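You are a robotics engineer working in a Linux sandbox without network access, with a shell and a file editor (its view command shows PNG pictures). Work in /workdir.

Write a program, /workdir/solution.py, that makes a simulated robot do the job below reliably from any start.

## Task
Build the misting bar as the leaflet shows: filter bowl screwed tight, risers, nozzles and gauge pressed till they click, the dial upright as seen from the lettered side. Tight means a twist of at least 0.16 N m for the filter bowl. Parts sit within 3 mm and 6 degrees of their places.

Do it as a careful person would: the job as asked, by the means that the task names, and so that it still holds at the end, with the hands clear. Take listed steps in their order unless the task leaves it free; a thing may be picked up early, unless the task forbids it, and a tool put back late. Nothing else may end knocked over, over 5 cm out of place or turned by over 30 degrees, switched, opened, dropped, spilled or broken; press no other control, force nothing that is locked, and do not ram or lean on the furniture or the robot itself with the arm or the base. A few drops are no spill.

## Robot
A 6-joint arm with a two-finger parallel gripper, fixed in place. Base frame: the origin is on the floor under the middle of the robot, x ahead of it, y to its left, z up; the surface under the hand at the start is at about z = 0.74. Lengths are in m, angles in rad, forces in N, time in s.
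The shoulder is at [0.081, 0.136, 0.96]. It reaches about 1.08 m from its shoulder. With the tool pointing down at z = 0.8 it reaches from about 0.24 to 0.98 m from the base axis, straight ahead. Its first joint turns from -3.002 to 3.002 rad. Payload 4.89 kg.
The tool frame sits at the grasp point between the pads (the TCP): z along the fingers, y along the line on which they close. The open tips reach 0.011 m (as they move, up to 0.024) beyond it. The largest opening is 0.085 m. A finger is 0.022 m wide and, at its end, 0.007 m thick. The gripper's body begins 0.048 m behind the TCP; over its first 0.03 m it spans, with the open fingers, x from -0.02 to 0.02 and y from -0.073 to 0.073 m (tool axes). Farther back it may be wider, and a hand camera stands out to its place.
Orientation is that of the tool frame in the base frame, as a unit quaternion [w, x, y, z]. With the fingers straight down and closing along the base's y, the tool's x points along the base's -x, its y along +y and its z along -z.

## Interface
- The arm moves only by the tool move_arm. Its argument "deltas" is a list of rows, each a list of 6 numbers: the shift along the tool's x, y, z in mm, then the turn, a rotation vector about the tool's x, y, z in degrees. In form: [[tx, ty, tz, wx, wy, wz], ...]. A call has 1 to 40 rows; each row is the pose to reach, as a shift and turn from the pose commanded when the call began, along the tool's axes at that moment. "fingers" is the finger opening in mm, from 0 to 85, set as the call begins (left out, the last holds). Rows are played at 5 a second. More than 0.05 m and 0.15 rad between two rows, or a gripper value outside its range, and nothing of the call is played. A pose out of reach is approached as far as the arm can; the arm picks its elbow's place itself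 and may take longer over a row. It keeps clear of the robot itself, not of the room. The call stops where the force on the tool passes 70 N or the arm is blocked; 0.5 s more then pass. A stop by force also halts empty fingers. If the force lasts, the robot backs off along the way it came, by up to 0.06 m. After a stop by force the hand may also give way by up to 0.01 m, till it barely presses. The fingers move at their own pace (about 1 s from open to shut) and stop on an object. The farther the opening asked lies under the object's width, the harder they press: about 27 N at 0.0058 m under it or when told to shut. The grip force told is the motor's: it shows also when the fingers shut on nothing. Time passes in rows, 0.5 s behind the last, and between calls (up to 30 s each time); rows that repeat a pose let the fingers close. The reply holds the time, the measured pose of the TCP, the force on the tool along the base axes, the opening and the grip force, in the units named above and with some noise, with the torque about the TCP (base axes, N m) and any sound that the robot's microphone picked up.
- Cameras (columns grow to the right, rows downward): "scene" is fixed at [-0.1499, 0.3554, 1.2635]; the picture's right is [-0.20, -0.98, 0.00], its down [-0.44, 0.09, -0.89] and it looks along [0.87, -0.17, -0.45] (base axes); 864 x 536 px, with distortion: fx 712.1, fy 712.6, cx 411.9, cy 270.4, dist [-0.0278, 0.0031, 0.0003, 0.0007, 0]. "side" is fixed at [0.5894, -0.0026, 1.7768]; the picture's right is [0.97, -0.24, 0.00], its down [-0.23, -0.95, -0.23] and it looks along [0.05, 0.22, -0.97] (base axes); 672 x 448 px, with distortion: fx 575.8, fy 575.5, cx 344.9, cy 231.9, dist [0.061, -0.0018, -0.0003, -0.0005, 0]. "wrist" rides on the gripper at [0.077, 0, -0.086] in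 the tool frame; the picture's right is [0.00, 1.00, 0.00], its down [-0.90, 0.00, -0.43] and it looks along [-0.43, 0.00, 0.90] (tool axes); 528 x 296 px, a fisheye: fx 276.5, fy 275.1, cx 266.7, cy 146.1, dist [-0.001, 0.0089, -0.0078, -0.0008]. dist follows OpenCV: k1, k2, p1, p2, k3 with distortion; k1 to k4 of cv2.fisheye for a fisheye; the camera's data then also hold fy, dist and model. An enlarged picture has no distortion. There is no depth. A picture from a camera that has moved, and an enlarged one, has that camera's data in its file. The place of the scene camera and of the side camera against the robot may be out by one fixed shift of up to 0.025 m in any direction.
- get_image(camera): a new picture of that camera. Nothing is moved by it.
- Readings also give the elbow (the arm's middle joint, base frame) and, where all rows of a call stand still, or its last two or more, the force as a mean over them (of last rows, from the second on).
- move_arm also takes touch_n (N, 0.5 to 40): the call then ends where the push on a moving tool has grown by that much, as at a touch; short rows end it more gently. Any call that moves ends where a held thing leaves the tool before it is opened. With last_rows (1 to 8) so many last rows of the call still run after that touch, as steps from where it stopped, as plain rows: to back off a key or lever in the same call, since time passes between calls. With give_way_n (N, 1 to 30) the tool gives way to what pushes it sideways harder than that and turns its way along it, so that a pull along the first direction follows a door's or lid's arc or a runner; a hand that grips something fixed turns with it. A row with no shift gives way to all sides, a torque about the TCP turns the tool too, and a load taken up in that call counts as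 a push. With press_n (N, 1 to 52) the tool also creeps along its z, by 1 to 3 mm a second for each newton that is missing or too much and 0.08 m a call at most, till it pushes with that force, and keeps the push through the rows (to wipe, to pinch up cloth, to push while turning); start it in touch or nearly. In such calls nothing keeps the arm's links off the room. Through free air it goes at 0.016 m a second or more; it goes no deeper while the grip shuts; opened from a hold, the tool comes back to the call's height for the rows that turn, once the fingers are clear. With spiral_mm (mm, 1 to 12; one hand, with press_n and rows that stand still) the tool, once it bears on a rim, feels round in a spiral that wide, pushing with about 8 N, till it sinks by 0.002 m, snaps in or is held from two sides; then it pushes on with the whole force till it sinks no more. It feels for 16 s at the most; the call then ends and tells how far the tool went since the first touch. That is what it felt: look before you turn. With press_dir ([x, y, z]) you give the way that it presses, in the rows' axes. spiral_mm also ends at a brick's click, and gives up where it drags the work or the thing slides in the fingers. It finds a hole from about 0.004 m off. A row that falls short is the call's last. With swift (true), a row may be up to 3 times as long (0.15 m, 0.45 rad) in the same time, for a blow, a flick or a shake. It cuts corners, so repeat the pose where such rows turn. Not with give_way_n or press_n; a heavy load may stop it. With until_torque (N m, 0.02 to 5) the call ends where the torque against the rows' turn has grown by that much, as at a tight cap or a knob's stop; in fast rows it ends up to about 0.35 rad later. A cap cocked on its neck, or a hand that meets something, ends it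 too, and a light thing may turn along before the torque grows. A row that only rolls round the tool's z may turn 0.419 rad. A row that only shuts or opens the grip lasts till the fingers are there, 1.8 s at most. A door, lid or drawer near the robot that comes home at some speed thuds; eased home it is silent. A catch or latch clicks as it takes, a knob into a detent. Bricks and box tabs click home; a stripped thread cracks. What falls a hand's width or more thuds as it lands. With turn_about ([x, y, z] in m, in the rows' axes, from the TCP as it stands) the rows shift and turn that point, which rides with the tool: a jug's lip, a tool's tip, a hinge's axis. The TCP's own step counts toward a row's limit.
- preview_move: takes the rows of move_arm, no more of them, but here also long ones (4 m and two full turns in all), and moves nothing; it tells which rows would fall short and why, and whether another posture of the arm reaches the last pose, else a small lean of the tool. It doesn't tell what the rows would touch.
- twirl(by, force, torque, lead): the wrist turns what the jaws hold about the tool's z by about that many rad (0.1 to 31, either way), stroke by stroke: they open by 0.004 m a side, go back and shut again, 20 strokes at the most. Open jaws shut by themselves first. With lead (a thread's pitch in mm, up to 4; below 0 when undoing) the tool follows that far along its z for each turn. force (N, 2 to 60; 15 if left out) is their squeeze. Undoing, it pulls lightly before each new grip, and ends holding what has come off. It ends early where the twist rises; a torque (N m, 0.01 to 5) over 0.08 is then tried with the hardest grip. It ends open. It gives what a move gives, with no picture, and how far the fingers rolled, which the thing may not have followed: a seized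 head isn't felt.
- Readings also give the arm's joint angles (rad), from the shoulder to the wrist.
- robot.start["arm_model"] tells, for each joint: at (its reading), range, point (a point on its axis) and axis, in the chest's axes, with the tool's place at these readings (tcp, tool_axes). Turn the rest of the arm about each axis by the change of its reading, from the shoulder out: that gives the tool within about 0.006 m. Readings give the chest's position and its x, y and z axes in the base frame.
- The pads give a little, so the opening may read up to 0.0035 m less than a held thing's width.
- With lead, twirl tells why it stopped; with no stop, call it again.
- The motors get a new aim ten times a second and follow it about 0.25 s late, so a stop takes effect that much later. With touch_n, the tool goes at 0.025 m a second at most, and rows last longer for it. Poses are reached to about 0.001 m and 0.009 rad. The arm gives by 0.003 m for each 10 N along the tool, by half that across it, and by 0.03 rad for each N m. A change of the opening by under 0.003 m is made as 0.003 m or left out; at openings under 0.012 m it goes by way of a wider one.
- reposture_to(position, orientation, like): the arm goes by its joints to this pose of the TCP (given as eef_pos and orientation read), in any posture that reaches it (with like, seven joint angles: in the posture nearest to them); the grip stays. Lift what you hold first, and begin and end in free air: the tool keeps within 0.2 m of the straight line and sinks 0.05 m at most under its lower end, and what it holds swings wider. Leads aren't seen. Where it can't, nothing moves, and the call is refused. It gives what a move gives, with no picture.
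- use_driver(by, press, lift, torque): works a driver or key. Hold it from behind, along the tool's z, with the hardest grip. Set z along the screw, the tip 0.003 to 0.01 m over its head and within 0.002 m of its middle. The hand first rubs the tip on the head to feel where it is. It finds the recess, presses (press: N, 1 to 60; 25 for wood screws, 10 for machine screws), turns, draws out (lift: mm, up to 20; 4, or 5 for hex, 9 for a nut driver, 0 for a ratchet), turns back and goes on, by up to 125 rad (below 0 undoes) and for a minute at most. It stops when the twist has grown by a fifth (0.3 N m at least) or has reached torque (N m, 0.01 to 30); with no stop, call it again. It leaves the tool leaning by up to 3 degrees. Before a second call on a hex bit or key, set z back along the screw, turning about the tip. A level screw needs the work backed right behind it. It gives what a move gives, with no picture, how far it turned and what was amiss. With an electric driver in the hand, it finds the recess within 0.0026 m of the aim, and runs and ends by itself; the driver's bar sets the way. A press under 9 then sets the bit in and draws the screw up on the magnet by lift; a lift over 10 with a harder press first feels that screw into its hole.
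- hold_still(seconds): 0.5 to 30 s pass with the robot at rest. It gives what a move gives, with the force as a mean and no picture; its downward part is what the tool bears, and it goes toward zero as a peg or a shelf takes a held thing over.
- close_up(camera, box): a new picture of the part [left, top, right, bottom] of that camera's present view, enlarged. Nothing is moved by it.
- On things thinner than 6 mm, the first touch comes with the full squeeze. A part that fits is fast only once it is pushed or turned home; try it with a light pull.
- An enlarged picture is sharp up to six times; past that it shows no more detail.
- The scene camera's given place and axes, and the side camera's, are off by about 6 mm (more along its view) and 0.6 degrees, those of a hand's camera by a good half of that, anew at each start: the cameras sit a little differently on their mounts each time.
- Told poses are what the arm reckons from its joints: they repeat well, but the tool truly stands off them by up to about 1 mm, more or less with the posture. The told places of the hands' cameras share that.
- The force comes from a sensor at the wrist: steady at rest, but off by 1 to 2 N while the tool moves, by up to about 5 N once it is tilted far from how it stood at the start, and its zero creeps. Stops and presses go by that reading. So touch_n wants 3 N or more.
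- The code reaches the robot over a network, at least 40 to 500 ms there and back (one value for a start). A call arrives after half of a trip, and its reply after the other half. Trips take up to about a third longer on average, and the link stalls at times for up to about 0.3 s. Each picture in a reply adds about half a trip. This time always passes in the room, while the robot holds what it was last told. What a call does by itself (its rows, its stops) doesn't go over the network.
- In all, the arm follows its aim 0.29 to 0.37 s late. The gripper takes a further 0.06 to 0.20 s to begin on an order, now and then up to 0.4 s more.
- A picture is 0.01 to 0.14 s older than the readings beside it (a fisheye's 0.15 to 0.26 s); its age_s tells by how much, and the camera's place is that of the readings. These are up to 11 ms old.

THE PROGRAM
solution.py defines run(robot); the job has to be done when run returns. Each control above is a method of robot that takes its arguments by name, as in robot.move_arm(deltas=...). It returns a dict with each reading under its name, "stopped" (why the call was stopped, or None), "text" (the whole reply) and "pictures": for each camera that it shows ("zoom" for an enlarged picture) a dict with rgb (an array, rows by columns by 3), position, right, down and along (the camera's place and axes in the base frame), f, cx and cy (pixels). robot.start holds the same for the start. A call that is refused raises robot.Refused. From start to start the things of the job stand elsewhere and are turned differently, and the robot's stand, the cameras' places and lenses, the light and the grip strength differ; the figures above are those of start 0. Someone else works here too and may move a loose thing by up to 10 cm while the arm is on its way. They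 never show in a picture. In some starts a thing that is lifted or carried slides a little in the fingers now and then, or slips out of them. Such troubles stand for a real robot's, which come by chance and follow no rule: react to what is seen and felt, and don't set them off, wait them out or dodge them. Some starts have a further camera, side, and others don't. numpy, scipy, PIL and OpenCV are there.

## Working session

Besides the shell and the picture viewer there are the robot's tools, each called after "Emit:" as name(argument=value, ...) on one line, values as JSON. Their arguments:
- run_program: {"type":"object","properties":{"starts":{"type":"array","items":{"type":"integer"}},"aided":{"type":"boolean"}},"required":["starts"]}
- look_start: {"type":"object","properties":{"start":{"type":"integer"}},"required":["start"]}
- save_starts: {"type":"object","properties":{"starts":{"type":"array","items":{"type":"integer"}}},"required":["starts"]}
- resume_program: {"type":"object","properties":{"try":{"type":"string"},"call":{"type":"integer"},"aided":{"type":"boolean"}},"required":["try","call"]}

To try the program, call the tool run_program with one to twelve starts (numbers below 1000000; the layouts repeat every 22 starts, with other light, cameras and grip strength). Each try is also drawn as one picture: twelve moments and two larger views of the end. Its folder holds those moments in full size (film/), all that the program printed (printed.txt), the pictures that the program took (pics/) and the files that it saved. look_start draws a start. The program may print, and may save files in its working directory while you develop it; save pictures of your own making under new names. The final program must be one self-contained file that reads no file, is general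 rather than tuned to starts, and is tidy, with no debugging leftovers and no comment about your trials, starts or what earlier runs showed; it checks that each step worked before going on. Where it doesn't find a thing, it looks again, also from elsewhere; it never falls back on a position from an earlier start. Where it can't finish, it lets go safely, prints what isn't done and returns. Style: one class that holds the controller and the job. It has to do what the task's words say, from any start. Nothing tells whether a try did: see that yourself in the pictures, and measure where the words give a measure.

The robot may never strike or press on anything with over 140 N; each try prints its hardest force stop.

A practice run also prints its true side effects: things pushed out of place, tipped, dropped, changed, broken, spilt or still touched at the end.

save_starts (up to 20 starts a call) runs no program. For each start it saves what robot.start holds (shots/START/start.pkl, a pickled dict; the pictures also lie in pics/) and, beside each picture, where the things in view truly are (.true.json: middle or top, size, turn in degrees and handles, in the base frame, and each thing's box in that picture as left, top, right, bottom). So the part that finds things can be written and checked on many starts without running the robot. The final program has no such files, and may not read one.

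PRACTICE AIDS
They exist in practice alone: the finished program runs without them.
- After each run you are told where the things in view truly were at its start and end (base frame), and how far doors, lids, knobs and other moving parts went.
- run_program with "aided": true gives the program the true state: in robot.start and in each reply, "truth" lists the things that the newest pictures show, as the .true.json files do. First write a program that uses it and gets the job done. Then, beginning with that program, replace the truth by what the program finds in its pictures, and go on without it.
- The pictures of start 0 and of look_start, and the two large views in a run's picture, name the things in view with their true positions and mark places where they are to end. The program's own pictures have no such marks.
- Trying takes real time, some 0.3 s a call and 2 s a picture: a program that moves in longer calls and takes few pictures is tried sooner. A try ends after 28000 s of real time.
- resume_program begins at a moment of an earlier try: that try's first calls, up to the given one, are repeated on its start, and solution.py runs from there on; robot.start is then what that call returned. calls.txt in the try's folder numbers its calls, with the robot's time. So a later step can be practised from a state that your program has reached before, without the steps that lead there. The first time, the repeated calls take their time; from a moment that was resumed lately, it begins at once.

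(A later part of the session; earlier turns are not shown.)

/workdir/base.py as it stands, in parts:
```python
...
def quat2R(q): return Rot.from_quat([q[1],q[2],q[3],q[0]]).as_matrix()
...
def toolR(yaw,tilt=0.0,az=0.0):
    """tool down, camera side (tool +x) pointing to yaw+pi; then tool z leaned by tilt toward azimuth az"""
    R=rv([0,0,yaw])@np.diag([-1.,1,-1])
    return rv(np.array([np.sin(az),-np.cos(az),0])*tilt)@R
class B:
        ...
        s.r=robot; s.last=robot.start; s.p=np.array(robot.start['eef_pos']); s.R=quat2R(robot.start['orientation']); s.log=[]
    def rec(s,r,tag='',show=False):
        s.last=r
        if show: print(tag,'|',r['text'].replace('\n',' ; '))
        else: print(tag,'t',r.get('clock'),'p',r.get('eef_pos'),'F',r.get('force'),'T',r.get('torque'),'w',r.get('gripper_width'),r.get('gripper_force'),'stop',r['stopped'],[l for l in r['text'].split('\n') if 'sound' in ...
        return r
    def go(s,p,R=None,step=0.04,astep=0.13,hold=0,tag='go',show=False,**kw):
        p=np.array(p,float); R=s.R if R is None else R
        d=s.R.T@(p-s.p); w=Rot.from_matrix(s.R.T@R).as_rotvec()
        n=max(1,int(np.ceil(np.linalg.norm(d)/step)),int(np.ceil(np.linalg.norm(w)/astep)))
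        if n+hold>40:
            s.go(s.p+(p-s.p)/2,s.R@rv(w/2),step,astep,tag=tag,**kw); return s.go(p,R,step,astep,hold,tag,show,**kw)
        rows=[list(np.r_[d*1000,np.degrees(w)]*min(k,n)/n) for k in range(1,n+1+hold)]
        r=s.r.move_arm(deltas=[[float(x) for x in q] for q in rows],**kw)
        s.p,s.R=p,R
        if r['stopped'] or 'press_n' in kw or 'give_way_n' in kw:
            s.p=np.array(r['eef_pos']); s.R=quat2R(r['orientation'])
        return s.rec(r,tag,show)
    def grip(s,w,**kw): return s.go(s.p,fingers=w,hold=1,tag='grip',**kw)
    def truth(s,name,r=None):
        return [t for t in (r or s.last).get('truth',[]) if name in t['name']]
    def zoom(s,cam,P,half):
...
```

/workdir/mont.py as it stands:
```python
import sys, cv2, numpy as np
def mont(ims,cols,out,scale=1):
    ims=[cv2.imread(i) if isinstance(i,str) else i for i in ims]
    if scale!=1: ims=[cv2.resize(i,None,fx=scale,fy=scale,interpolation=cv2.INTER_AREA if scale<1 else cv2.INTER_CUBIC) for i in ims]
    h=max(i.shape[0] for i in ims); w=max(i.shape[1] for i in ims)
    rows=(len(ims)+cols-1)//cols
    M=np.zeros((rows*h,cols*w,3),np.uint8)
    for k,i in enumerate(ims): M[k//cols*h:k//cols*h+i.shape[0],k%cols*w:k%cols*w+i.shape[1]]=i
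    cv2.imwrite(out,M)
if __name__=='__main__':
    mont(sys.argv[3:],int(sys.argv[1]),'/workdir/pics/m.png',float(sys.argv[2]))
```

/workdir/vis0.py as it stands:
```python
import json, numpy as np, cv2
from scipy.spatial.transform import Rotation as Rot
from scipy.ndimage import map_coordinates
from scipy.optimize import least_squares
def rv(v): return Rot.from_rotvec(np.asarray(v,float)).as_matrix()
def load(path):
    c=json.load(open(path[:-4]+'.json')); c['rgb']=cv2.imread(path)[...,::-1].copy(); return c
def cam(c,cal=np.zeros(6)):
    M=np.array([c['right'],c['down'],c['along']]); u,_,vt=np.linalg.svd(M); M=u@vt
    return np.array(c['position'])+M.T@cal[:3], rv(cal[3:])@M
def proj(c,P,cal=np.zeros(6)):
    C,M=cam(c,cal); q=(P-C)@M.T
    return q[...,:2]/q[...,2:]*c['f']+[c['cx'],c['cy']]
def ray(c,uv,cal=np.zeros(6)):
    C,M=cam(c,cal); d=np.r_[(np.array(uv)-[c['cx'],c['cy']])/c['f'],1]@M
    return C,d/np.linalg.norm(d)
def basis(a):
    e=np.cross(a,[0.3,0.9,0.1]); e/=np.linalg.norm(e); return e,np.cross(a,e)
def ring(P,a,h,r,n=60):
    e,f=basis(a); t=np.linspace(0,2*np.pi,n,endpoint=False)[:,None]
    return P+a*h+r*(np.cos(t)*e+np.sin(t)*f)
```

View /workdir/pics/m.png

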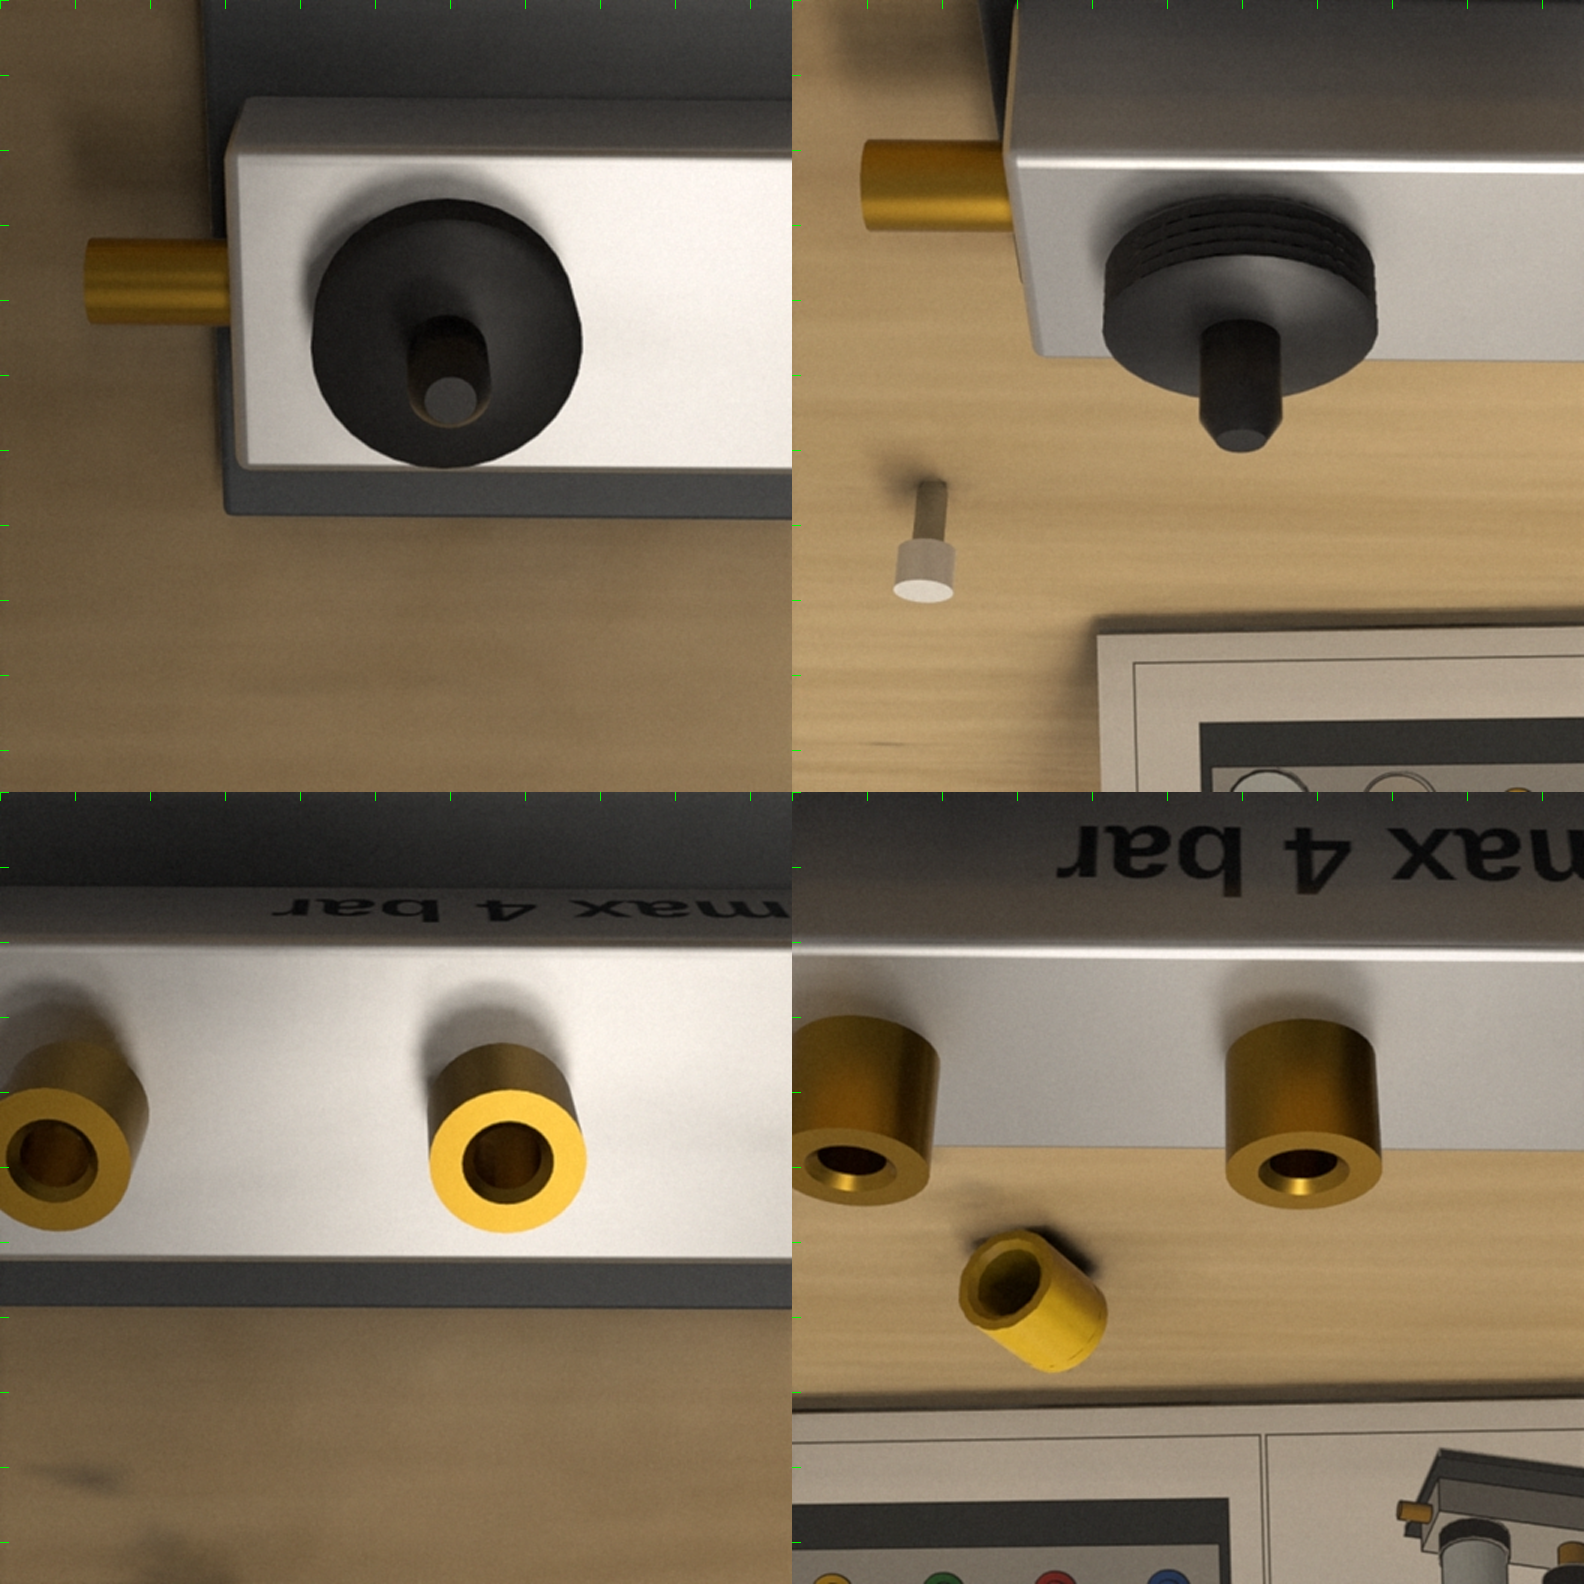

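```bash
cd /workdir; cat > /tmp/a.py <<'E'
import sys; sys.path.insert(0,'/workdir')
from vis0 import *
D='/workdir/runs/005_start3/pics/'
V={n:load(D+n+'_zoom.png') for n in ['013','018','023','028','038','043','048','053','058','063','068','073','078']}
o=np.array([0.388,-0.5035,0.74]); Rb=rv([0,0,np.radians(-135)])
W=lambda x,y,z: o+Rb@np.array([x,y,z])
A=lambda x,y:((x%792+.5)/1.5-.5,(y%792+.5)/1.5-.5)
Bq=lambda x,y:((x%422+.5)/.8-.5,(y%422+.5)/.8-.5)
names='xs zpin zthr xp pitch zport xbar wbar zbar xpl zpl rport xin zin'.split()
x0=[0.13,0.06,0.044,-0.035,0.055,0.05,0.16,0.02,0.034,0.165,0.006,0.009,0.1825,0.02]
def res(x):
    cal=x[:6]; p=dict(zip(names,x[6:])); globals().update(p)
    obs=[('013',A(450,400),W(xs,0,zpin)),('018',A(1242,440),W(xs,0,zpin)),('013',A(447,342),W(xs,0,zthr)),('018',A(1240,326),W(xs,0,zthr)),
    ('013',A(232,155),W(xbar,-wbar,zbar)),('013',A(243,467),W(xbar,wbar,zbar)),('018',A(1012,163),W(xbar,-wbar,zbar)),('018',A(1036,356),W(xbar,wbar,zbar)),
    ('013',A(224,515),W(xpl,0.045,zpl)),('013',A(86,282),W(xin,0,zin)),('018',A(862,185),W(xin,0,zin)),
    ('023',A(508,1161),W(xp,0,zport)),('023',A(52,1159),W(xp+pitch,0,zport)),('028',A(1304,1170),W(xp,0,zport)),('028',A(850,1168),W(xp+pitch,0,zport)),
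    ('023',A(500,1043),W(xp,-rport,zbar)),('028',A(1301,1019),W(xp,-rport,zbar)),('023',A(586,1161),W(xp-rport,0,zport)),
    ('018',A(923,591),np.array([0.347,-0.737,0.764])),('073',Bq(213,1503),np.array([0.347,-0.737,0.764])),
    ('053',Bq(215,1054),np.array([0.63,-0.278,0.782])),('058',Bq(639,1087),np.array([0.63,-0.278,0.782])),('078',Bq(634,1467),np.array([0.382,-0.325,0.834]))]
    return np.concatenate([proj(V[n],P,cal)-uv for n,uv,P in obs]+[cal[:3]/0.002,cal[3:]/0.004])
r=least_squares(res,np.r_[np.zeros(6),x0]); print(np.round(r.x[:6],4),dict(zip(names,np.round(r.x[6:]*1000,1).tolist())),np.round(r.fun,1))
E
python3 /tmp/a.py
```

```text
[-0.0009  0.0037 -0.0031 -0.0004 -0.0051  0.0025] {'xs': 134.7, 'zpin': 60.4, 'zthr': 44.5, 'xp': -42.3, 'pitch': 54.2, 'zport': 52.3, 'xbar': 161.3, 'wbar': 21.5, 'zbar': 36.5, 'xpl': 167.2, 'zpl': 8.6, 'rport': 9.0, 'xin': 182.9, 'zin': 23.7} [ 0.4 -0.3  0.1  0.1 -0.7  1.3  0.2 -0.6 -1.2  0.2 -0.3 -0.3 -0.6  0.2
  2.5  0.7 -0.   0.  -1.1 -0.9  1.   0.3  0.5 -0.3  0.4  1.  -1.8 -0.2
 -0.4  0.1  1.7 -0.4  0.6 -0.8 -0.9 -0.2  0.1 -0.2  1.9  0.6 -1.2  1.3
 -3.6  2.   2.8 -3.6 -0.4  1.9 -1.5 -0.1 -1.3  0.6]
```

```bash
cd /workdir; cat >> base.py <<'E'
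    def now(s,name,k=0):
        r=s.r.hold_still(seconds=0.5); L=s.truth(name,r)
        if not L: L=s.truth(name,s.r.get_image(camera='side'))
        t=L[k]; print('   truth',t['name'],t['centre'],t['yaw'],t['tilt'],t['foot_top_z']); return t
    def over(s,p,R,safe=0.96,**kw):
        s.go([s.p[0],s.p[1],safe],tag='up'); s.go([p[0],p[1],safe],R,tag='over',**kw)
E
cat > /tmp/t.py <<'E'
import sys; sys.path.insert(0,'/workdir')
from base import *
def run(robot):
    b=B(robot)
    o=np.array([0.388,-0.5035,0.74]); a=np.radians(-135); Rb=rv([0,0,a])
    W=lambda x,y,z: o+Rb@np.array([x,y,z])
    Z=np.array([0,0,1.])
    R0=toolR(a+np.pi/2)
    t=b.now('cartridge'); b.over(t['centre'],R0,fingers=45); b.go(np.array(t['centre'])+0.08*Z)
    t=b.now('cartridge'); c=np.array(t['centre']); c[2]=0.74+0.046
    b.go(c+0.08*Z); b.go(c,step=0.02,hold=1); b.zoom('wrist',c-0.02*Z,0.035); b.grip(15,show=True)
    b.go(c+0.1*Z); b.zoom('wrist',b.p-0.02*Z,0.035); b.now('cartridge')
    S=W(0.1347,0,0)
    b.over(S,R0); b.go(S+(0.066+0.046)*Z,hold=2); b.zoom('wrist',S+0.06*Z,0.04); b.zoom('scene',S+0.07*Z,0.04)
    b.go(S+(0.03+0.046)*Z,step=0.002,touch_n=5,show=True); b.now('cartridge')
    b.go(b.p,hold=10,press_n=10,show=True); b.now('cartridge')
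    b.grip(45); b.go(b.p+0.08*Z); b.now('cartridge'); b.zoom('scene',S+0.07*Z,0.04)
    # bowl
    t=b.now('bowl'); az=np.radians(t['yaw']+180); ax=-np.array([np.cos(az),np.sin(az),0])
    Rg=toolR(az+np.pi,np.radians(45),az)
    g=np.array(t['centre'])+ax*0.018+0.005*Z
    b.over(g-Rg[:,2]*0.08,Rg,fingers=65); b.go(g-Rg[:,2]*0.08); b.now('bowl'); b.go(g,step=0.02,hold=1); b.zoom('wrist',t['centre'],0.045); b.grip(30,show=True)
    b.go(g+0.1*Z); b.zoom('wrist',np.array(t['centre'])+0.1*Z,0.045); b.now('bowl')
    az2=np.arctan2(S[1],S[0]-0.06)
    Rp=toolR(az2,np.radians(45),az2)
    off=Rg.T@(np.array(t['centre'])-ax*0.033-g)
    b.go(b.p+0.1*Z); b.go(b.p,toolR(az+np.pi)); b.go(b.p,toolR(az2)); b.go(b.p,Rp)
    p=S+0.1*Z-Rp@off
    b.go([p[0],p[1],b.p[2]]); b.go(p,hold=2); b.now('bowl'); b.zoom('wrist',S+0.11*Z,0.05); b.zoom('scene',S+0.1*Z,0.05)
    b.go(p-0.045*Z,step=0.005,touch_n=5,show=True)
    b.go(p-0.075*Z,step=0.002,touch_n=5,show=True); b.now('bowl'); b.zoom('wrist',S+0.06*Z,0.05); b.zoom('scene',S+0.06*Z,0.05)
E
cp /tmp/t.py solution.py
```

```text
(no output)
```

Emit:
run_program(starts=[3], aided=true)

```text
start 3: the program ran to its end; ended at 71 s after 50 calls; force stops 0; side effects: none; picture: runs/006_start3/film.png
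truly, at the start (base frame, m): nozzle strainer middle [0.347, -0.737, 0.752], turned -16.0 degrees; nozzle strainer middle [0.223, -0.758, 0.752], turned 78.0 degrees; nozzle strainer middle [0.365, -0.42, 0.752], turned -66.0 degrees; nozzle strainer middle [0.26, -0.794, 0.752], turned 18.0 degrees; filter cartridge middle [0.266, -0.337, 0.763], turned -102.0 degrees; blue riser middle [0.419, -0.288, 0.799], turned -135.0 degrees; blue mist nozzle middle [0.645, -0.373, 0.751], turned -121.0 degrees; red riser middle [0.492, -0.215, 0.784], turned -135.0 degrees; red mist nozzle middle [0.345, -0.27, 0.751], turned 91.0 degrees; green riser middle [0.455, -0.252, 0.807], turned -135.0 degrees; green mist nozzle middle [0.514, -0.305, 0.751], turned 63.0 degrees; yellow riser middle [0.382, -0.325, 0.792], turned -135.0 degrees; yellow mist nozzle middle [0.478, -0.595, 0.751], turned -20.0 degrees; pressure gauge middle [0.63, -0.278, 0.761], turned -90.0 degrees; filter bowl middle [0.125, -0.591, 0.762], turned 137.0 degrees; pumice jug middle [0.599, -0.117, 0.803], turned 135.0 degrees
truly, at the end (base frame, m): nozzle strainer middle [0.347, -0.737, 0.752], turned -16.0 degrees; nozzle strainer middle [0.223, -0.758, 0.752], turned 78.0 degrees; nozzle strainer middle [0.365, -0.42, 0.752], turned -66.0 degrees; nozzle strainer middle [0.26, -0.794, 0.752], turned 18.0 degrees; filter cartridge middle [0.293, -0.599, 0.809], turned -103.0 degrees; blue riser middle [0.419, -0.288, 0.799], turned -135.0 degrees; blue mist nozzle middle [0.645, -0.373, 0.751], turned -121.0 degrees; red riser middle [0.492, -0.215, 0.784], turned -135.0 degrees; red mist nozzle middle [0.345, -0.27, 0.751], turned 91.0 degrees; green riser middle [0.455, -0.252, 0.807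], turned -135.0 degrees; green mist nozzle middle [0.514, -0.305, 0.751], turned 63.0 degrees; yellow riser middle [0.382, -0.325, 0.792], turned -135.0 degrees; yellow mist nozzle middle [0.478, -0.595, 0.751], turned -20.0 degrees; pressure gauge middle [0.63, -0.278, 0.761], turned -90.0 degrees; filter bowl middle [0.125, -0.591, 0.762], turned 137.0 degrees; misting manifold middle [0.388, -0.503, 0.77], turned -135.0 degrees
r bowl [0.125, -0.591, 0.762] 137.0 92 [0.738, 0.786]
go t 43.2 p [0.1766, -0.5725, 0.8938] F [0.4, -0.8, 0.9] T [0.08, 0.1, 0.08] w 0.0651 0.0 stop None []
grip | clock: 45.1 ; eef_pos: [0.1765, -0.5725, 0.8939] ; orientation: [0.127, 0.936, 0.043, 0.327] ; force: [0.5, -0.9, 1.0] ; mean force: [0.27, -0.94, 0.9] ; torque: [0.09, 0.12, 0.08] ; gripper_width: 0.0303 ; gripper_force: 0.0 ; joint angles: [-1.895, 0.328, 0.0, 2.059, 2.388, 0.855, 1.154] ; elbow: [0.0233, -0.132, 1.362] ; joints allow a turn about the tool's z of: [1.92, -4.189] ; chest position: [-0.0001, 0.0, 0.96] ; chest axes: [[1.0, 0.0, 0.0], [0.0, 1.0, 0.0], [0.0, 0.0, 1.0]]
go t 46.4 p [0.1883, -0.545, 0.9903] F [0.4, -0.9, 0.7] T [0.08, 0.08, 0.08] w 0.0303 0.1 stop None []
   truth filter bowl [0.125, -0.591, 0.762] 137.0 92 [0.738, 0.786]
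go t 48.9 p [0.2001, -0.5186, 1.0854] F [0.2, -0.9, 0.4] T [0.05, 0.03, 0.08] w 0.0303 0.2 stop None []
go t 51.2 p [0.1993, -0.519, 1.0854] F [0.7, 0.4, 0.0] T [-0.07, 0.12, 0.02] w 0.0303 0.1 stop None []
go t 56.1 p [0.1998, -0.519, 1.0853] F [0.3, 0.2, 0.0] T [-0.05, 0.06, 0.03] w 0.0303 0.1 stop None []
go t 58.1 p [0.1997, -0.5193, 1.0857] F [0.4, -0.7, 1.2] T [0.11, 0.1, 0.04] w 0.0303 0.1 stop None []
go t 59.9 p [0.34, -0.4178, 1.0343] F [0.5, -0.9, 1.1] T [0.1, 0.1, 0.06] w 0.0303 0.1 stop None []
go t 61.4 p [0.3256, -0.4359, 0.9613] F [0.2, -1.0, 1.0] T [0.12, 0.08, 0.07] w 0.0303 0.0 stop None []
   truth filter bowl [0.125, -0.591, 0.762] 137.0 92 [0.738, 0.786]
go | clock: 65.5 ; eef_pos: [0.3175, -0.4459, 0.9188] ; orientation: [0.309, 0.164, 0.912, -0.214] ; force: [0.4, -0.6, 0.9] ; torque: [0.08, 0.09, 0.03] ; gripper_width: 0.0303 ; gripper_force: 0.1 ; joint angles: [-1.559, 0.143, 0.0, 2.505, 3.253, 1.061, -1.04] ; elbow: [0.0682, -0.061, 1.3811] ; joints allow a turn about the tool's z of: [4.014, -1.92] ; chest position: [-0.0001, 0.0, 0.96] ; chest axes: [[1.0, 0.0, 0.0], [0.0, 1.0, 0.0], [0.0, 0.0, 1.0]]
go | clock: 69.2 ; eef_pos: [0.312, -0.4528, 0.8902] ; orientation: [0.31, 0.164, 0.912, -0.213] ; force: [0.6, -1.0, 1.1] ; torque: [0.12, 0.13, 0.06] ; gripper_width: 0.0303 ; gripper_force: 0.0 ; joint angles: [-1.576, 0.251, 0.0, 2.512, 3.36, 1.051, -1.056] ; elbow: [0.0669, -0.105, 1.372] ; joints allow a turn about the tool's z of: [4.014, -1.92] ; chest position: [-0.0001, 0.0, 0.96] ; chest axes: [[1.0, 0.0, 0.0], [0.0, 1.0, 0.0], [0.0, 0.0, 1.0]]
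   truth filter bowl [0.125, -0.591, 0.762] 137.0 92 [0.738, 0.786]
```

```bash
cd /workdir/runs/006_start3; cut -c1-420 printed.txt | head -36; cd pics;  python3 /workdir/mont.py 3 0.6 *_zoom.png
```

```text
   truth filter cartridge [0.266, -0.337, 0.763] -102.0 0 [0.74, 0.786]
up t 2.4 p [0.572, -0.2906, 0.9595] F [0.3, 0.0, 0.2] T [0.01, 0.03, 0.03] w 0.0851 0.0 stop None []
over t 4.7 p [0.2657, -0.337, 0.9597] F [0.3, 0.3, 0.6] T [-0.06, 0.06, 0.01] w 0.0451 0.2 stop None []
go t 6.0 p [0.2662, -0.3373, 0.8427] F [0.2, 0.2, 0.4] T [-0.05, 0.06, 0.04] w 0.0451 0.1 stop None []
   truth filter cartridge [0.266, -0.337, 0.763] -102.0 0 [0.74, 0.786]
go t 8.0 p [0.2663, -0.3368, 0.8665] F [-0.2, 0.0, 0.0] T [0.0, -0.02, -0.01] w 0.0451 0.0 stop None []
go t 9.7 p [0.2663, -0.3377, 0.786] F [0.0, 0.2, 0.6] T [-0.05, 0.03, 0.04] w 0.0451 0.2 stop None []
grip | clock: 12.2 ; eef_pos: [0.2663, -0.3377, 0.7861] ; orientation: [0.001, 0.383, 0.924, 0.001] ; force: [0.1, 0.2, 0.6] ; mean force: [0.09, 0.22, 0.63] ; torque: [-0.04, 0.04, 0.04] ; gripper_width: 0.0233 ; gripper_force: 28.1 ; joint angles: [-1.37, 0.213, 0.0, 2.445, 2.66, 1.567, -0.585] ; elbow: [0.085, -0.0872, 1.375] ; joints allow a turn about the tool's z of: [3.491, -2.443] ; chest position: [-0.0001, 
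go t 13.5 p [0.2663, -0.3372, 0.886] F [-0.2, 0.0, 0.2] T [0.02, -0.01, 0.0] w 0.0233 28.3 stop None []
   truth filter cartridge [0.266, -0.337, 0.863] -103.0 0 [0.84, 0.886]
up t 15.8 p [0.2661, -0.3367, 0.9599] F [0.2, 0.1, -0.2] T [0.0, 0.04, 0.0] w 0.0233 28.4 stop None []
over t 17.9 p [0.293, -0.5989, 0.9599] F [0.1, 0.5, 0.0] T [-0.07, 0.04, 0.01] w 0.0233 28.3 stop None []
go t 19.7 p [0.2932, -0.5992, 0.8524] F [0.0, 0.4, 0.2] T [-0.1, 0.0, 0.01] w 0.0233 28.6 stop None []
go | clock: 23.3 ; eef_pos: [0.2925, -0.5996, 0.832] ; orientation: [0.001, 0.383, 0.924, 0.001] ; force: [0.0, 0.2, 0.5] ; torque: [-0.04, 0.03, 0.02] ; gripper_width: 0.0233 ; gripper_force: 28.1 ; joint angles: [-1.412, 0.555, 0.0, 1.696, 2.251, 1.567, -0.627] ; elbow: [0.1021, -0.22, 1.3211] ; joints allow a turn about the tool's z of: [3.665, -2.443] ; chest position: [-0.0001, 0.0, 0.96] ; chest axes: [[1.0, 0.
   truth filter cartridge [0.292, -0.599, 0.809] -103.0 0 [0.786, 0.832]
go | clock: 27.3 ; eef_pos: [0.2926, -0.5996, 0.832] ; orientation: [0.002, 0.383, 0.924, -0.001] ; force: [-0.7, 0.1, 10.8] ; mean force: [-0.36, 2.22, 9.5] ; torque: [0.04, 0.05, 0.03] ; gripper_width: 0.0233 ; gripper_force: 27.9 ; joint angles: [-1.412, 0.555, 0.0, 1.698, 2.257, 1.569, -0.627] ; elbow: [0.103, -0.2199, 1.3209] ; joints allow a turn about the tool's z of: [3.665, -2.443] ; chest position: [-0.0002
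   truth filter cartridge [0.293, -0.599, 0.809] -103.0 0 [0.786, 0.832]
grip t 30.4 p [0.2927, -0.5996, 0.8321] F [0.1, 0.1, 0.4] T [-0.01, 0.04, 0.02] w 0.0451 0.0 stop None []
go t 31.6 p [0.2926, -0.5992, 0.9075] F [-0.1, -0.1, 0.0] T [0.0, -0.02, 0.03] w 0.0451 0.0 stop None []
   truth filter cartridge [0.293, -0.599, 0.809] -103.0 0 [0.786, 0.832]
   truth filter bowl [0.125, -0.591, 0.762] 137.0 92 [0.738, 0.786]
up t 35.0 p [0.2926, -0.5993, 0.9549] F [-0.2, -0.1, -0.3] T [0.0, -0.01, 0.0] w 0.0451 0.0 stop None []
over t 39.5 p [0.1274, -0.5553, 0.9557] F [0.6, -1.0, 0.2] T [0.07, 0.07, 0.09] w 0.0651 0.0 stop None []
go t 40.4 p [0.1275, -0.5553, 0.9545] F [0.4, -0.9, 0.1] T [0.06, 0.03, 0.08] w 0.0651 0.2 stop None []
   truth filter bowl [0.125, -0.591, 0.762] 137.0 92 [0.738, 0.786]
go t 43.2 p [0.1766, -0.5725, 0.8938] F [0.4, -0.8, 0.9] T [0.08, 0.1, 0.08] w 0.0651 0.0 stop None []
grip | clock: 45.1 ; eef_pos: [0.1765, -0.5725, 0.8939] ; orientation: [0.127, 0.936, 0.043, 0.327] ; force: [0.5, -0.9, 1.0] ; mean force: [0.27, -0.94, 0.9] ; torque: [0.09, 0.12, 0.08] ; gripper_width: 0.0303 ; gripper_force: 0.0 ; joint angles: [-1.895, 0.328, 0.0, 2.059, 2.388, 0.855, 1.154] ; elbow: [0.0233, -0.132, 1.362] ; joints allow a turn about the tool's z of: [1.92, -4.189] ; chest position: [-0.0001, 0
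go t 46.4 p [0.1883, -0.545, 0.9903] F [0.4, -0.9, 0.7] T [0.08, 0.08, 0.08] w 0.0303 0.1 stop None []
   truth filter bowl [0.125, -0.591, 0.762] 137.0 92 [0.738, 0.786]
go t 48.9 p [0.2001, -0.5186, 1.0854] F [0.2, -0.9, 0.4] T [0.05, 0.03, 0.08] w 0.0303 0.2 stop None []
go t 51.2 p [0.1993, -0.519, 1.0854] F [0.7, 0.4, 0.0] T [-0.07, 0.12, 0.02] w 0.0303 0.1 stop None []
go t 56.1 p [0.1998, -0.519, 1.0853] F [0.3, 0.2, 0.0] T [-0.05, 0.06, 0.03] w 0.0303 0.1 stop None []
go t 58.1 p [0.1997, -0.5193, 1.0857] F [0.4, -0.7, 1.2] T [0.11, 0.1, 0.04] w 0.0303 0.1 stop None []
go t 59.9 p [0.34, -0.4178, 1.0343] F [0.5, -0.9, 1.1] T [0.1, 0.1, 0.06] w 0.0303 0.1 stop None []
go t 61.4 p [0.3256, -0.4359, 0.9613] F [0.2, -1.0, 1.0] T [0.12, 0.08, 0.07] w 0.0303 0.0 stop None []
   truth filter bowl [0.125, -0.591, 0.762] 137.0 92 [0.738, 0.786]
```

View /workdir/pics/m.png

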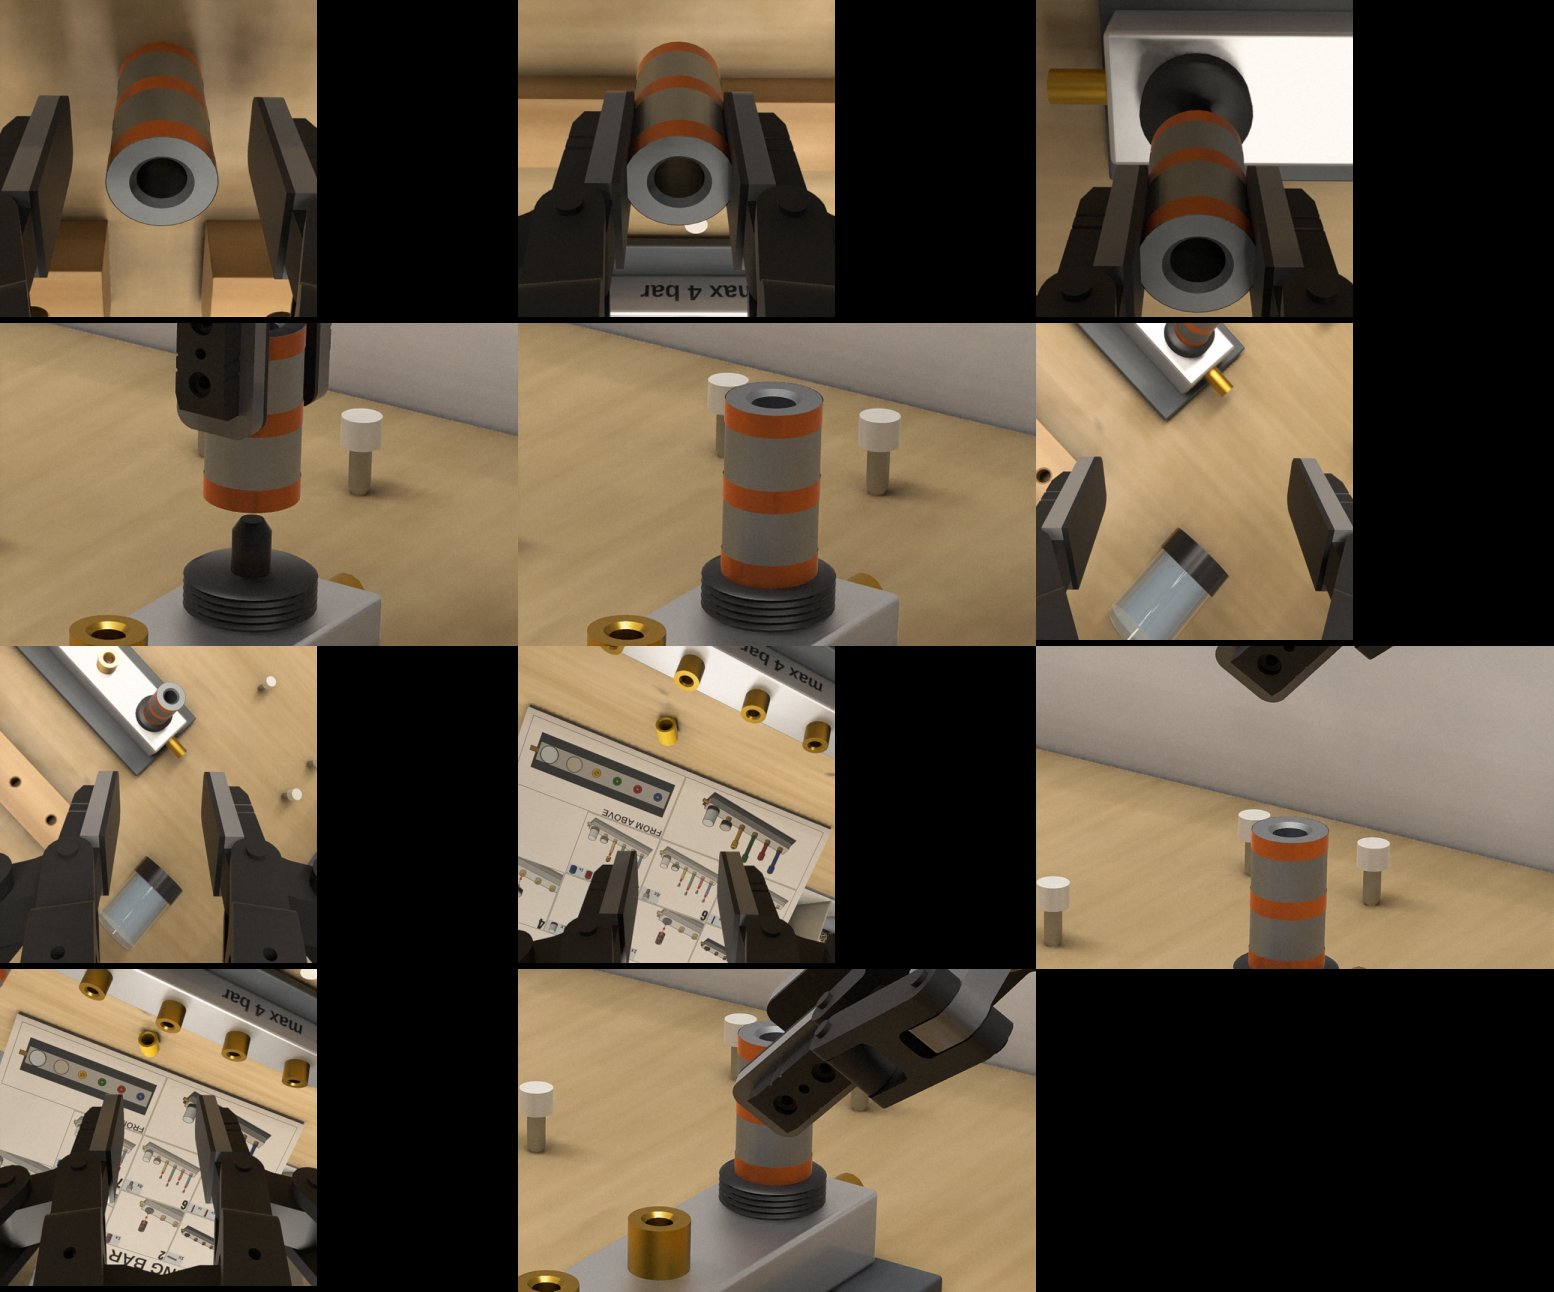

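```bash
cd /workdir; python3 - <<'E'
import re
s=open('base.py').read()
i=s.index("    def rec("); j=s.index("    def go(")
s=s[:i]+'''    def rec(s,r,tag='',show=False):
        s.last=r
        skip={'stopped','text','clock','eef_pos','orientation','force','torque','gripper_width','gripper_force','joint angles','elbow',"joints allow a turn about the tool's z of",'chest position','chest axes','truth','pictures'}
        extra={k:v for k,v in r.items() if k not in skip}
        loose=[l for l in r['text'].split('\\n') if l.split(':')[0] not in r]
        if 'eef_pos' in r:
            s.p=np.array(r['eef_pos']); s.R=quat2R(r['orientation'])
        if show or r['stopped'] or loose or set(extra)-{'mean force'}:
            print(tag,'t',r.get('clock'),'p',r.get('eef_pos'),'F',r.get('force'),'T',r.get('torque'),'w',r.get('gripper_width'),r.get('gripper_force'),'stop',r['stopped'],extra,loose)
        return r
'''+s[j:]
s=s.replace('''        s.p,s.R=p,R
        if r['stopped'] or 'press_n' in kw or 'give_way_n' in kw:
            s.p=np.array(r['eef_pos']); s.R=quat2R(r['orientation'])
''','')
open('base.py','w').write(s)
E
cat runs/006_start3/calls.txt | sed -n 15,32p | tr '\n' ';'
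cat > solution.py <<'E'
import sys; sys.path.insert(0,'/workdir')
from base import *
def run(robot):
    b=B(robot)
    o=np.array([0.388,-0.5035,0.74]); a=np.radians(-135); Rb=rv([0,0,a])
    W=lambda x,y,z: o+Rb@np.array([x,y,z])
    Z=np.array([0,0,1.])
    S=W(0.1347,0,0)
    t=b.now('bowl'); az=np.radians(t['yaw']+180); ax=-np.array([np.cos(az),np.sin(az),0])
    Rg=toolR(az+np.pi,np.radians(45),az)
    g=np.array(t['centre'])+ax*0.018+0.005*Z
    b.over(g-Rg[:,2]*0.08,Rg,fingers=65,show=True); print(b.last['joint angles'])
    b.over(g-Rg[:,2]*0.08,Rg,fingers=65,show=True); print(b.last['joint angles'])
E
```

```text
15 19.7 s move_arm;16 19.8 s close_up;17 19.9 s close_up;18 23.3 s move_arm;19 24.4 s hold_still;20 27.3 s move_arm;21 28.4 s hold_still;22 30.4 s move_arm;23 31.6 s move_arm;24 32.6 s hold_still;25 32.8 s close_up;26 33.9 s hold_still;27 35.0 s move_arm;28 39.5 s move_arm;29 40.4 s move_arm;30 41.5 s hold_still;31 43.2 s move_arm;32 43.3 s close_up;
```

Emit:
resume_program(try="006_start3", call=26, aided=true)

```text
start 3: the program ran to its end; ended at 42 s after 5 calls; force stops 0; side effects: none; picture: runs/007_start3/film.png
truly, at the start (base frame, m): nozzle strainer middle [0.347, -0.737, 0.752], turned -16.0 degrees; nozzle strainer middle [0.223, -0.758, 0.752], turned 78.0 degrees; nozzle strainer middle [0.365, -0.42, 0.752], turned -66.0 degrees; nozzle strainer middle [0.26, -0.794, 0.752], turned 18.0 degrees; filter cartridge middle [0.266, -0.337, 0.763], turned -102.0 degrees; blue riser middle [0.419, -0.288, 0.799], turned -135.0 degrees; blue mist nozzle middle [0.645, -0.373, 0.751], turned -121.0 degrees; red riser middle [0.492, -0.215, 0.784], turned -135.0 degrees; red mist nozzle middle [0.345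, -0.27, 0.751], turned 91.0 degrees; green riser middle [0.455, -0.252, 0.807], turned -135.0 degrees; green mist nozzle middle [0.514, -0.305, 0.751], turned 63.0 degrees; yellow riser middle [0.382, -0.325, 0.792], turned -135.0 degrees; yellow mist nozzle middle [0.478, -0.595, 0.751], turned -20.0 degrees; pressure gauge middle [0.63, -0.278, 0.761], turned -90.0 degrees; filter bowl middle [0.125, -0.591, 0.762], turned 137.0 degrees; pumice jug middle [0.599, -0.117, 0.803], turned 135.0 degrees
truly, at the end (base frame, m): nozzle strainer middle [0.347, -0.737, 0.752], turned -16.0 degrees; nozzle strainer middle [0.223, -0.758, 0.752], turned 78.0 degrees; nozzle strainer middle [0.365, -0.42, 0.752], turned -66.0 degrees; nozzle strainer middle [0.26, -0.794, 0.752], turned 18.0 degrees; filter cartridge middle [0.293, -0.599, 0.809], turned -103.0 degrees; blue riser middle [0.419, -0.288, 0.799], turned -135.0 degrees; blue mist nozzle middle [0.645, -0.373, 0.751], turned -121.0 degrees; red riser middle [0.492, -0.215, 0.784], turned -135.0 degrees; red mist nozzle middle [0.345, -0.27, 0.751], turned 91.0 degrees; green riser middle [0.455, -0.252, 0.807], turned -135.0 degrees; green mist nozzle middle [0.514, -0.305, 0.751], turned 63.0 degrees; yellow riser middle [0.382, -0.325, 0.792], turned -135.0 degrees; yellow mist nozzle middle [0.478, -0.595, 0.751], turned -20.0 degrees; pressure gauge middle [0.63, -0.278, 0.761], turned -90.0 degrees; filter bowl middle [0.125, -0.591, 0.762], turned 137.0 degrees; misting manifold middle [0.388, -0.503, 0.77], turned -135.0 degrees
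   truth filter bowl [0.125, -0.591, 0.762] 137.0 92 [0.738, 0.786]
over t 40.6 p [0.127, -0.5552, 0.9611] F [0.6, -1.3, 0.6] T [0.14, 0.1, 0.1] w 0.0651 0.0 stop None {'out of reach, approached as far as the arm can': "row 19 (row 19: the arm would meet the robot's body; short by 0.01 m and 0.14 rad)"} []
[-1.998, 0.173, 0.0, 2.012, 2.103, 0.862, 1.018]
over t 42.4 p [0.1273, -0.5555, 0.96] F [0.6, -1.2, 0.6] T [0.12, 0.09, 0.1] w 0.0651 0.2 stop None {'out of reach, approached as far as the arm can': "row 1 (row 1: the arm would meet the robot's body; short by 0.008 m and 0.105 rad)"} []
[-1.998, 0.175, 0.0, 2.014, 2.107, 0.864, 1.018]
```

```bash
cd /workdir; cat > kin.py <<'E'
import numpy as np
BASE=np.array([0.06,0,0.96]); A2,A3,D4,D5,D6=0.425,0.392,0.134,0.100,0.2421
Z=np.array([0,0,1.])
def fk(q):
    r=np.array([np.cos(q[0]),np.sin(q[0]),0]); l=np.array([-np.sin(q[0]),np.cos(q[0]),0])
    d=lambda a: np.sin(a)*r+np.cos(a)*Z
    el=BASE+A2*d(q[1]); w0=el+A3*d(q[1]+q[2]); w1=w0+D4*l
    a=q[1]+q[2]-q[3]; e=d(a+np.pi/2); n=d(a+np.pi)
    w2=w1+D5*e
    z=np.cos(q[4])*l+np.sin(q[4])*n
    y0=np.cross(z,-e)
    x=np.cos(q[5])*(-e)+np.sin(q[5])*y0
    return w2+D6*z,np.stack([x,np.cross(z,x),z],1),(el,w0,w1,w2)
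if __name__=='__main__':
    from base import quat2R
    for q,p,o in [([-0.15,0.014,1.836,1.85,1.571,-0.15],[0.5571,0.0609,1.0344],[0,0,1,0]),([-1.895,0.328,2.059,2.388,0.855,1.154],[0.1765,-0.5725,0.8939],[0.127,0.936,0.043,0.327]),([-1.559,0.143,2.505,3.253,1.061,-1.04],[0.3175,-0.4459,0.9188],[0.309,0.164,0.912,-0.214])]:
        P,R,L=fk(q); print(np.round(P-p,4),np.round(np.abs(R-quat2R(o)).max(),4),np.round(L,3).tolist())
E
python3 kin.py
cat > solution.py <<'E'
import sys; sys.path.insert(0,'/workdir')
from base import *
from kin import fk
def run(robot):
    b=B(robot)
    q0=np.delete(robot.start['joint angles'],2); print(q0)
    def probe(q1,n=30):
        rows=[]
        for k in range(1,n+1):
            P,R,_=fk(q0+(q1-q0)*k/n)
            rows.append([float(x) for x in np.r_[b.R.T@(P-b.p)*1000,np.degrees(Rot.from_matrix(b.R.T@R).as_rotvec())]])
        try: t=robot.preview_move(deltas=rows)['text']
        except robot.Refused as e: t='REFUSED '+str(e)
        import re
        m=re.search(r'\(row (\d+):',t)
        print(np.round(q1,2),'->',np.round(q0+(q1-q0)*int(m.group(1))/n,2) if m else '',t[:230])
    for j,ds in [(0,(-1.4,2.5)),(1,(-1.5,1.0)),(2,(-1.5,1.2)),(3,(-3,2.6)),(4,(-1.5,1.4)),(5,(-2.3,2.9))]:
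        for d in ds:
            q=q0.copy(); q[j]+=d; probe(q)
    for q6 in [-2.5,-1.5,-0.5,0.5,1.0,1.5,2.2]:
        for q5 in (0.2,2.9):
            q=q0.copy(); q[4]=q5; q[5]=q6; probe(q)
    probe(np.array([-2.05,0.173,2.012,2.103,0.8,1.3]))
E
```

```text
[ 0.0003 -0.0006  0.0004] 0.0002 [[0.066, -0.001, 1.385], [0.438, -0.057, 1.277], [0.458, 0.075, 1.277], [0.557, 0.06, 1.277]]
[ 0.     -0.0001  0.0003] 0.0011 [[0.016, -0.13, 1.362], [-0.069, -0.384, 1.077], [0.058, -0.427, 1.077], [0.026, -0.522, 1.077]]
[-0.0001  0.0002 -0.0003] 0.0017 [[0.061, -0.061, 1.381], [0.063, -0.246, 1.035], [0.197, -0.245, 1.035], [0.198, -0.327, 1.092]]
```

Emit:
resume_program(try="006_start3", call=26)

```text
start 3: the program ran to its end; ended at 37 s after 27 calls; force stops 0; side effects: none; picture: runs/008_start3/film.png
truly, at the start (base frame, m): nozzle strainer middle [0.347, -0.737, 0.752], turned -16.0 degrees; nozzle strainer middle [0.223, -0.758, 0.752], turned 78.0 degrees; nozzle strainer middle [0.365, -0.42, 0.752], turned -66.0 degrees; nozzle strainer middle [0.26, -0.794, 0.752], turned 18.0 degrees; filter cartridge middle [0.266, -0.337, 0.763], turned -102.0 degrees; blue riser middle [0.419, -0.288, 0.799], turned -135.0 degrees; blue mist nozzle middle [0.645, -0.373, 0.751], turned -121.0 degrees; red riser middle [0.492, -0.215, 0.784], turned -135.0 degrees; red mist nozzle middle [0.345, -0.27, 0.751], turned 91.0 degrees; green riser middle [0.455, -0.252, 0.807], turned -135.0 degrees; green mist nozzle middle [0.514, -0.305, 0.751], turned 63.0 degrees; yellow riser middle [0.382, -0.325, 0.792], turned -135.0 degrees; yellow mist nozzle middle [0.478, -0.595, 0.751], turned -20.0 degrees; pressure gauge middle [0.63, -0.278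, 0.761], turned -90.0 degrees; filter bowl middle [0.125, -0.591, 0.762], turned 137.0 degrees; pumice jug middle [0.599, -0.117, 0.803], turned 135.0 degrees
truly, at the end (base frame, m): nozzle strainer middle [0.347, -0.737, 0.752], turned -16.0 degrees; nozzle strainer middle [0.223, -0.758, 0.752], turned 78.0 degrees; nozzle strainer middle [0.365, -0.42, 0.752], turned -66.0 degrees; nozzle strainer middle [0.26, -0.794, 0.752], turned 18.0 degrees; filter cartridge middle [0.293, -0.599, 0.809], turned -103.0 degrees; blue riser middle [0.419, -0.288, 0.799], turned -135.0 degrees; blue mist nozzle middle [0.645, -0.373, 0.751], turned -121.0 degrees; red riser middle [0.492, -0.215, 0.784], turned -135.0 degrees; red mist nozzle middle [0.345, -0.27, 0.751], turned 91.0 degrees; green riser middle [0.455, -0.252, 0.807], turned -135.0 degrees; green mist nozzle middle [0.514, -0.305, 0.751], turned 63.0 degrees; yellow riser middle [0.382, -0.325, 0.792], turned -135.0 degrees; yellow mist nozzle middle [0.478, -0.595, 0.751], turned -20.0 degrees; pressure gauge middle [0.63, -0.278, 0.761], turned -90.0 degrees; filter bowl middle [0.125, -0.591, 0.762], turned 137.0 degrees; misting manifold middle [0.388, -0.503, 0.77], turned -135.0 degrees
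46  1.63  4.68  1.57 -0.63] ->  every row is in reach
[-1.41  0.46  1.63  2.08  0.07 -0.63] ->  every row is in reach
[-1.41  0.46  1.63  2.08  2.97 -0.63] ->  every row is in reach
[-1.41  0.46  1.63  2.08  1.57 -2.93] ->  every row is in reach
[-1.41  0.46  1.63  2.08  1.57  2.27] ->  every row is in reach
[-1.41  0.46  1.63  2.08  0.2  -2.5 ] ->  every row is in reach
[-1.41  0.46  1.63  2.08  2.9  -2.5 ] -> [-1.41  0.46  1.63  2.08  2.68 -2.19] would fall short: row 25, 26, 27, 28, 29, 30 (row 25: the arm would meet the robot's body; short by 0.003 m and 0.017 rad; no clear posture reaches the last pose from here; it does with the tool turned by [0.0, -0.209, 0.157] rad 
[-1.41  0.46  1.63  2.08  0.2  -1.5 ] ->  every row is in reach
[-1.41  0.46  1.63  2.08  2.9  -1.5 ] -> [-1.41  0.46  1.63  2.08  2.81 -1.44] would fall short: row 28, 29, 30 (row 28: the arm would meet the robot's body; short by 0.009 m and 0.052 rad; no clear posture reaches the last pose from here; it does with the tool turned by [0.017, 0.175, -0.192] rad about the 
[-1.41  0.46  1.63  2.08  0.2  -0.5 ] ->  every row is in reach
[-1.41  0.46  1.63  2.08  2.9  -0.5 ] ->  every row is in reach
[-1.41  0.46  1.63  2.08  0.2   0.5 ] ->  every row is in reach
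[-1.41  0.46  1.63  2.08  2.9   0.5 ] ->  every row is in reach
[-1.41  0.46  1.63  2.08  0.2   1.  ] ->  every row is in reach
[-1.41  0.46  1.63  2.08  2.9   1.  ] -> [-1.41  0.46  1.63  2.08  2.72  0.78] would fall short: row 26, 27, 28, 29, 30 (row 26: the arm would meet the robot's body; short by 0.012 m and 0.087 rad; no clear posture reaches the last pose from here; it does with the tool turned by [0.035, 0.14, -0.209] rad abo
[-1.41  0.46  1.63  2.08  0.2   1.5 ] ->  every row is in reach
[-1.41  0.46  1.63  2.08  2.9   1.5 ] -> [-1.41  0.46  1.63  2.08  2.68  1.15] would fall short: row 25, 26, 27, 28, 29, 30 (row 25: the arm would meet the robot's body; short by 0.003 m and 0.017 rad; no clear posture reaches the last pose from here; it does with the tool turned by [0.052, 0.035, -0.262] ra
[-1.41  0.46  1.63  2.08  0.2   2.2 ] ->  every row is in reach
[-1.41  0.46  1.63  2.08  2.9   2.2 ] ->  every row is in reach
[-2.05  0.17  2.01  2.1   0.8   1.3 ] -> [-2.03  0.18  2.    2.1   0.83  1.24] would fall short: row 29, 30 (row 29: the arm would meet the robot's body; short by 0.01 m and 0.122 rad; no clear posture reaches the last pose from here; it does with the tool turned by [-0.087, 0.209, -0.14] rad about the base
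```

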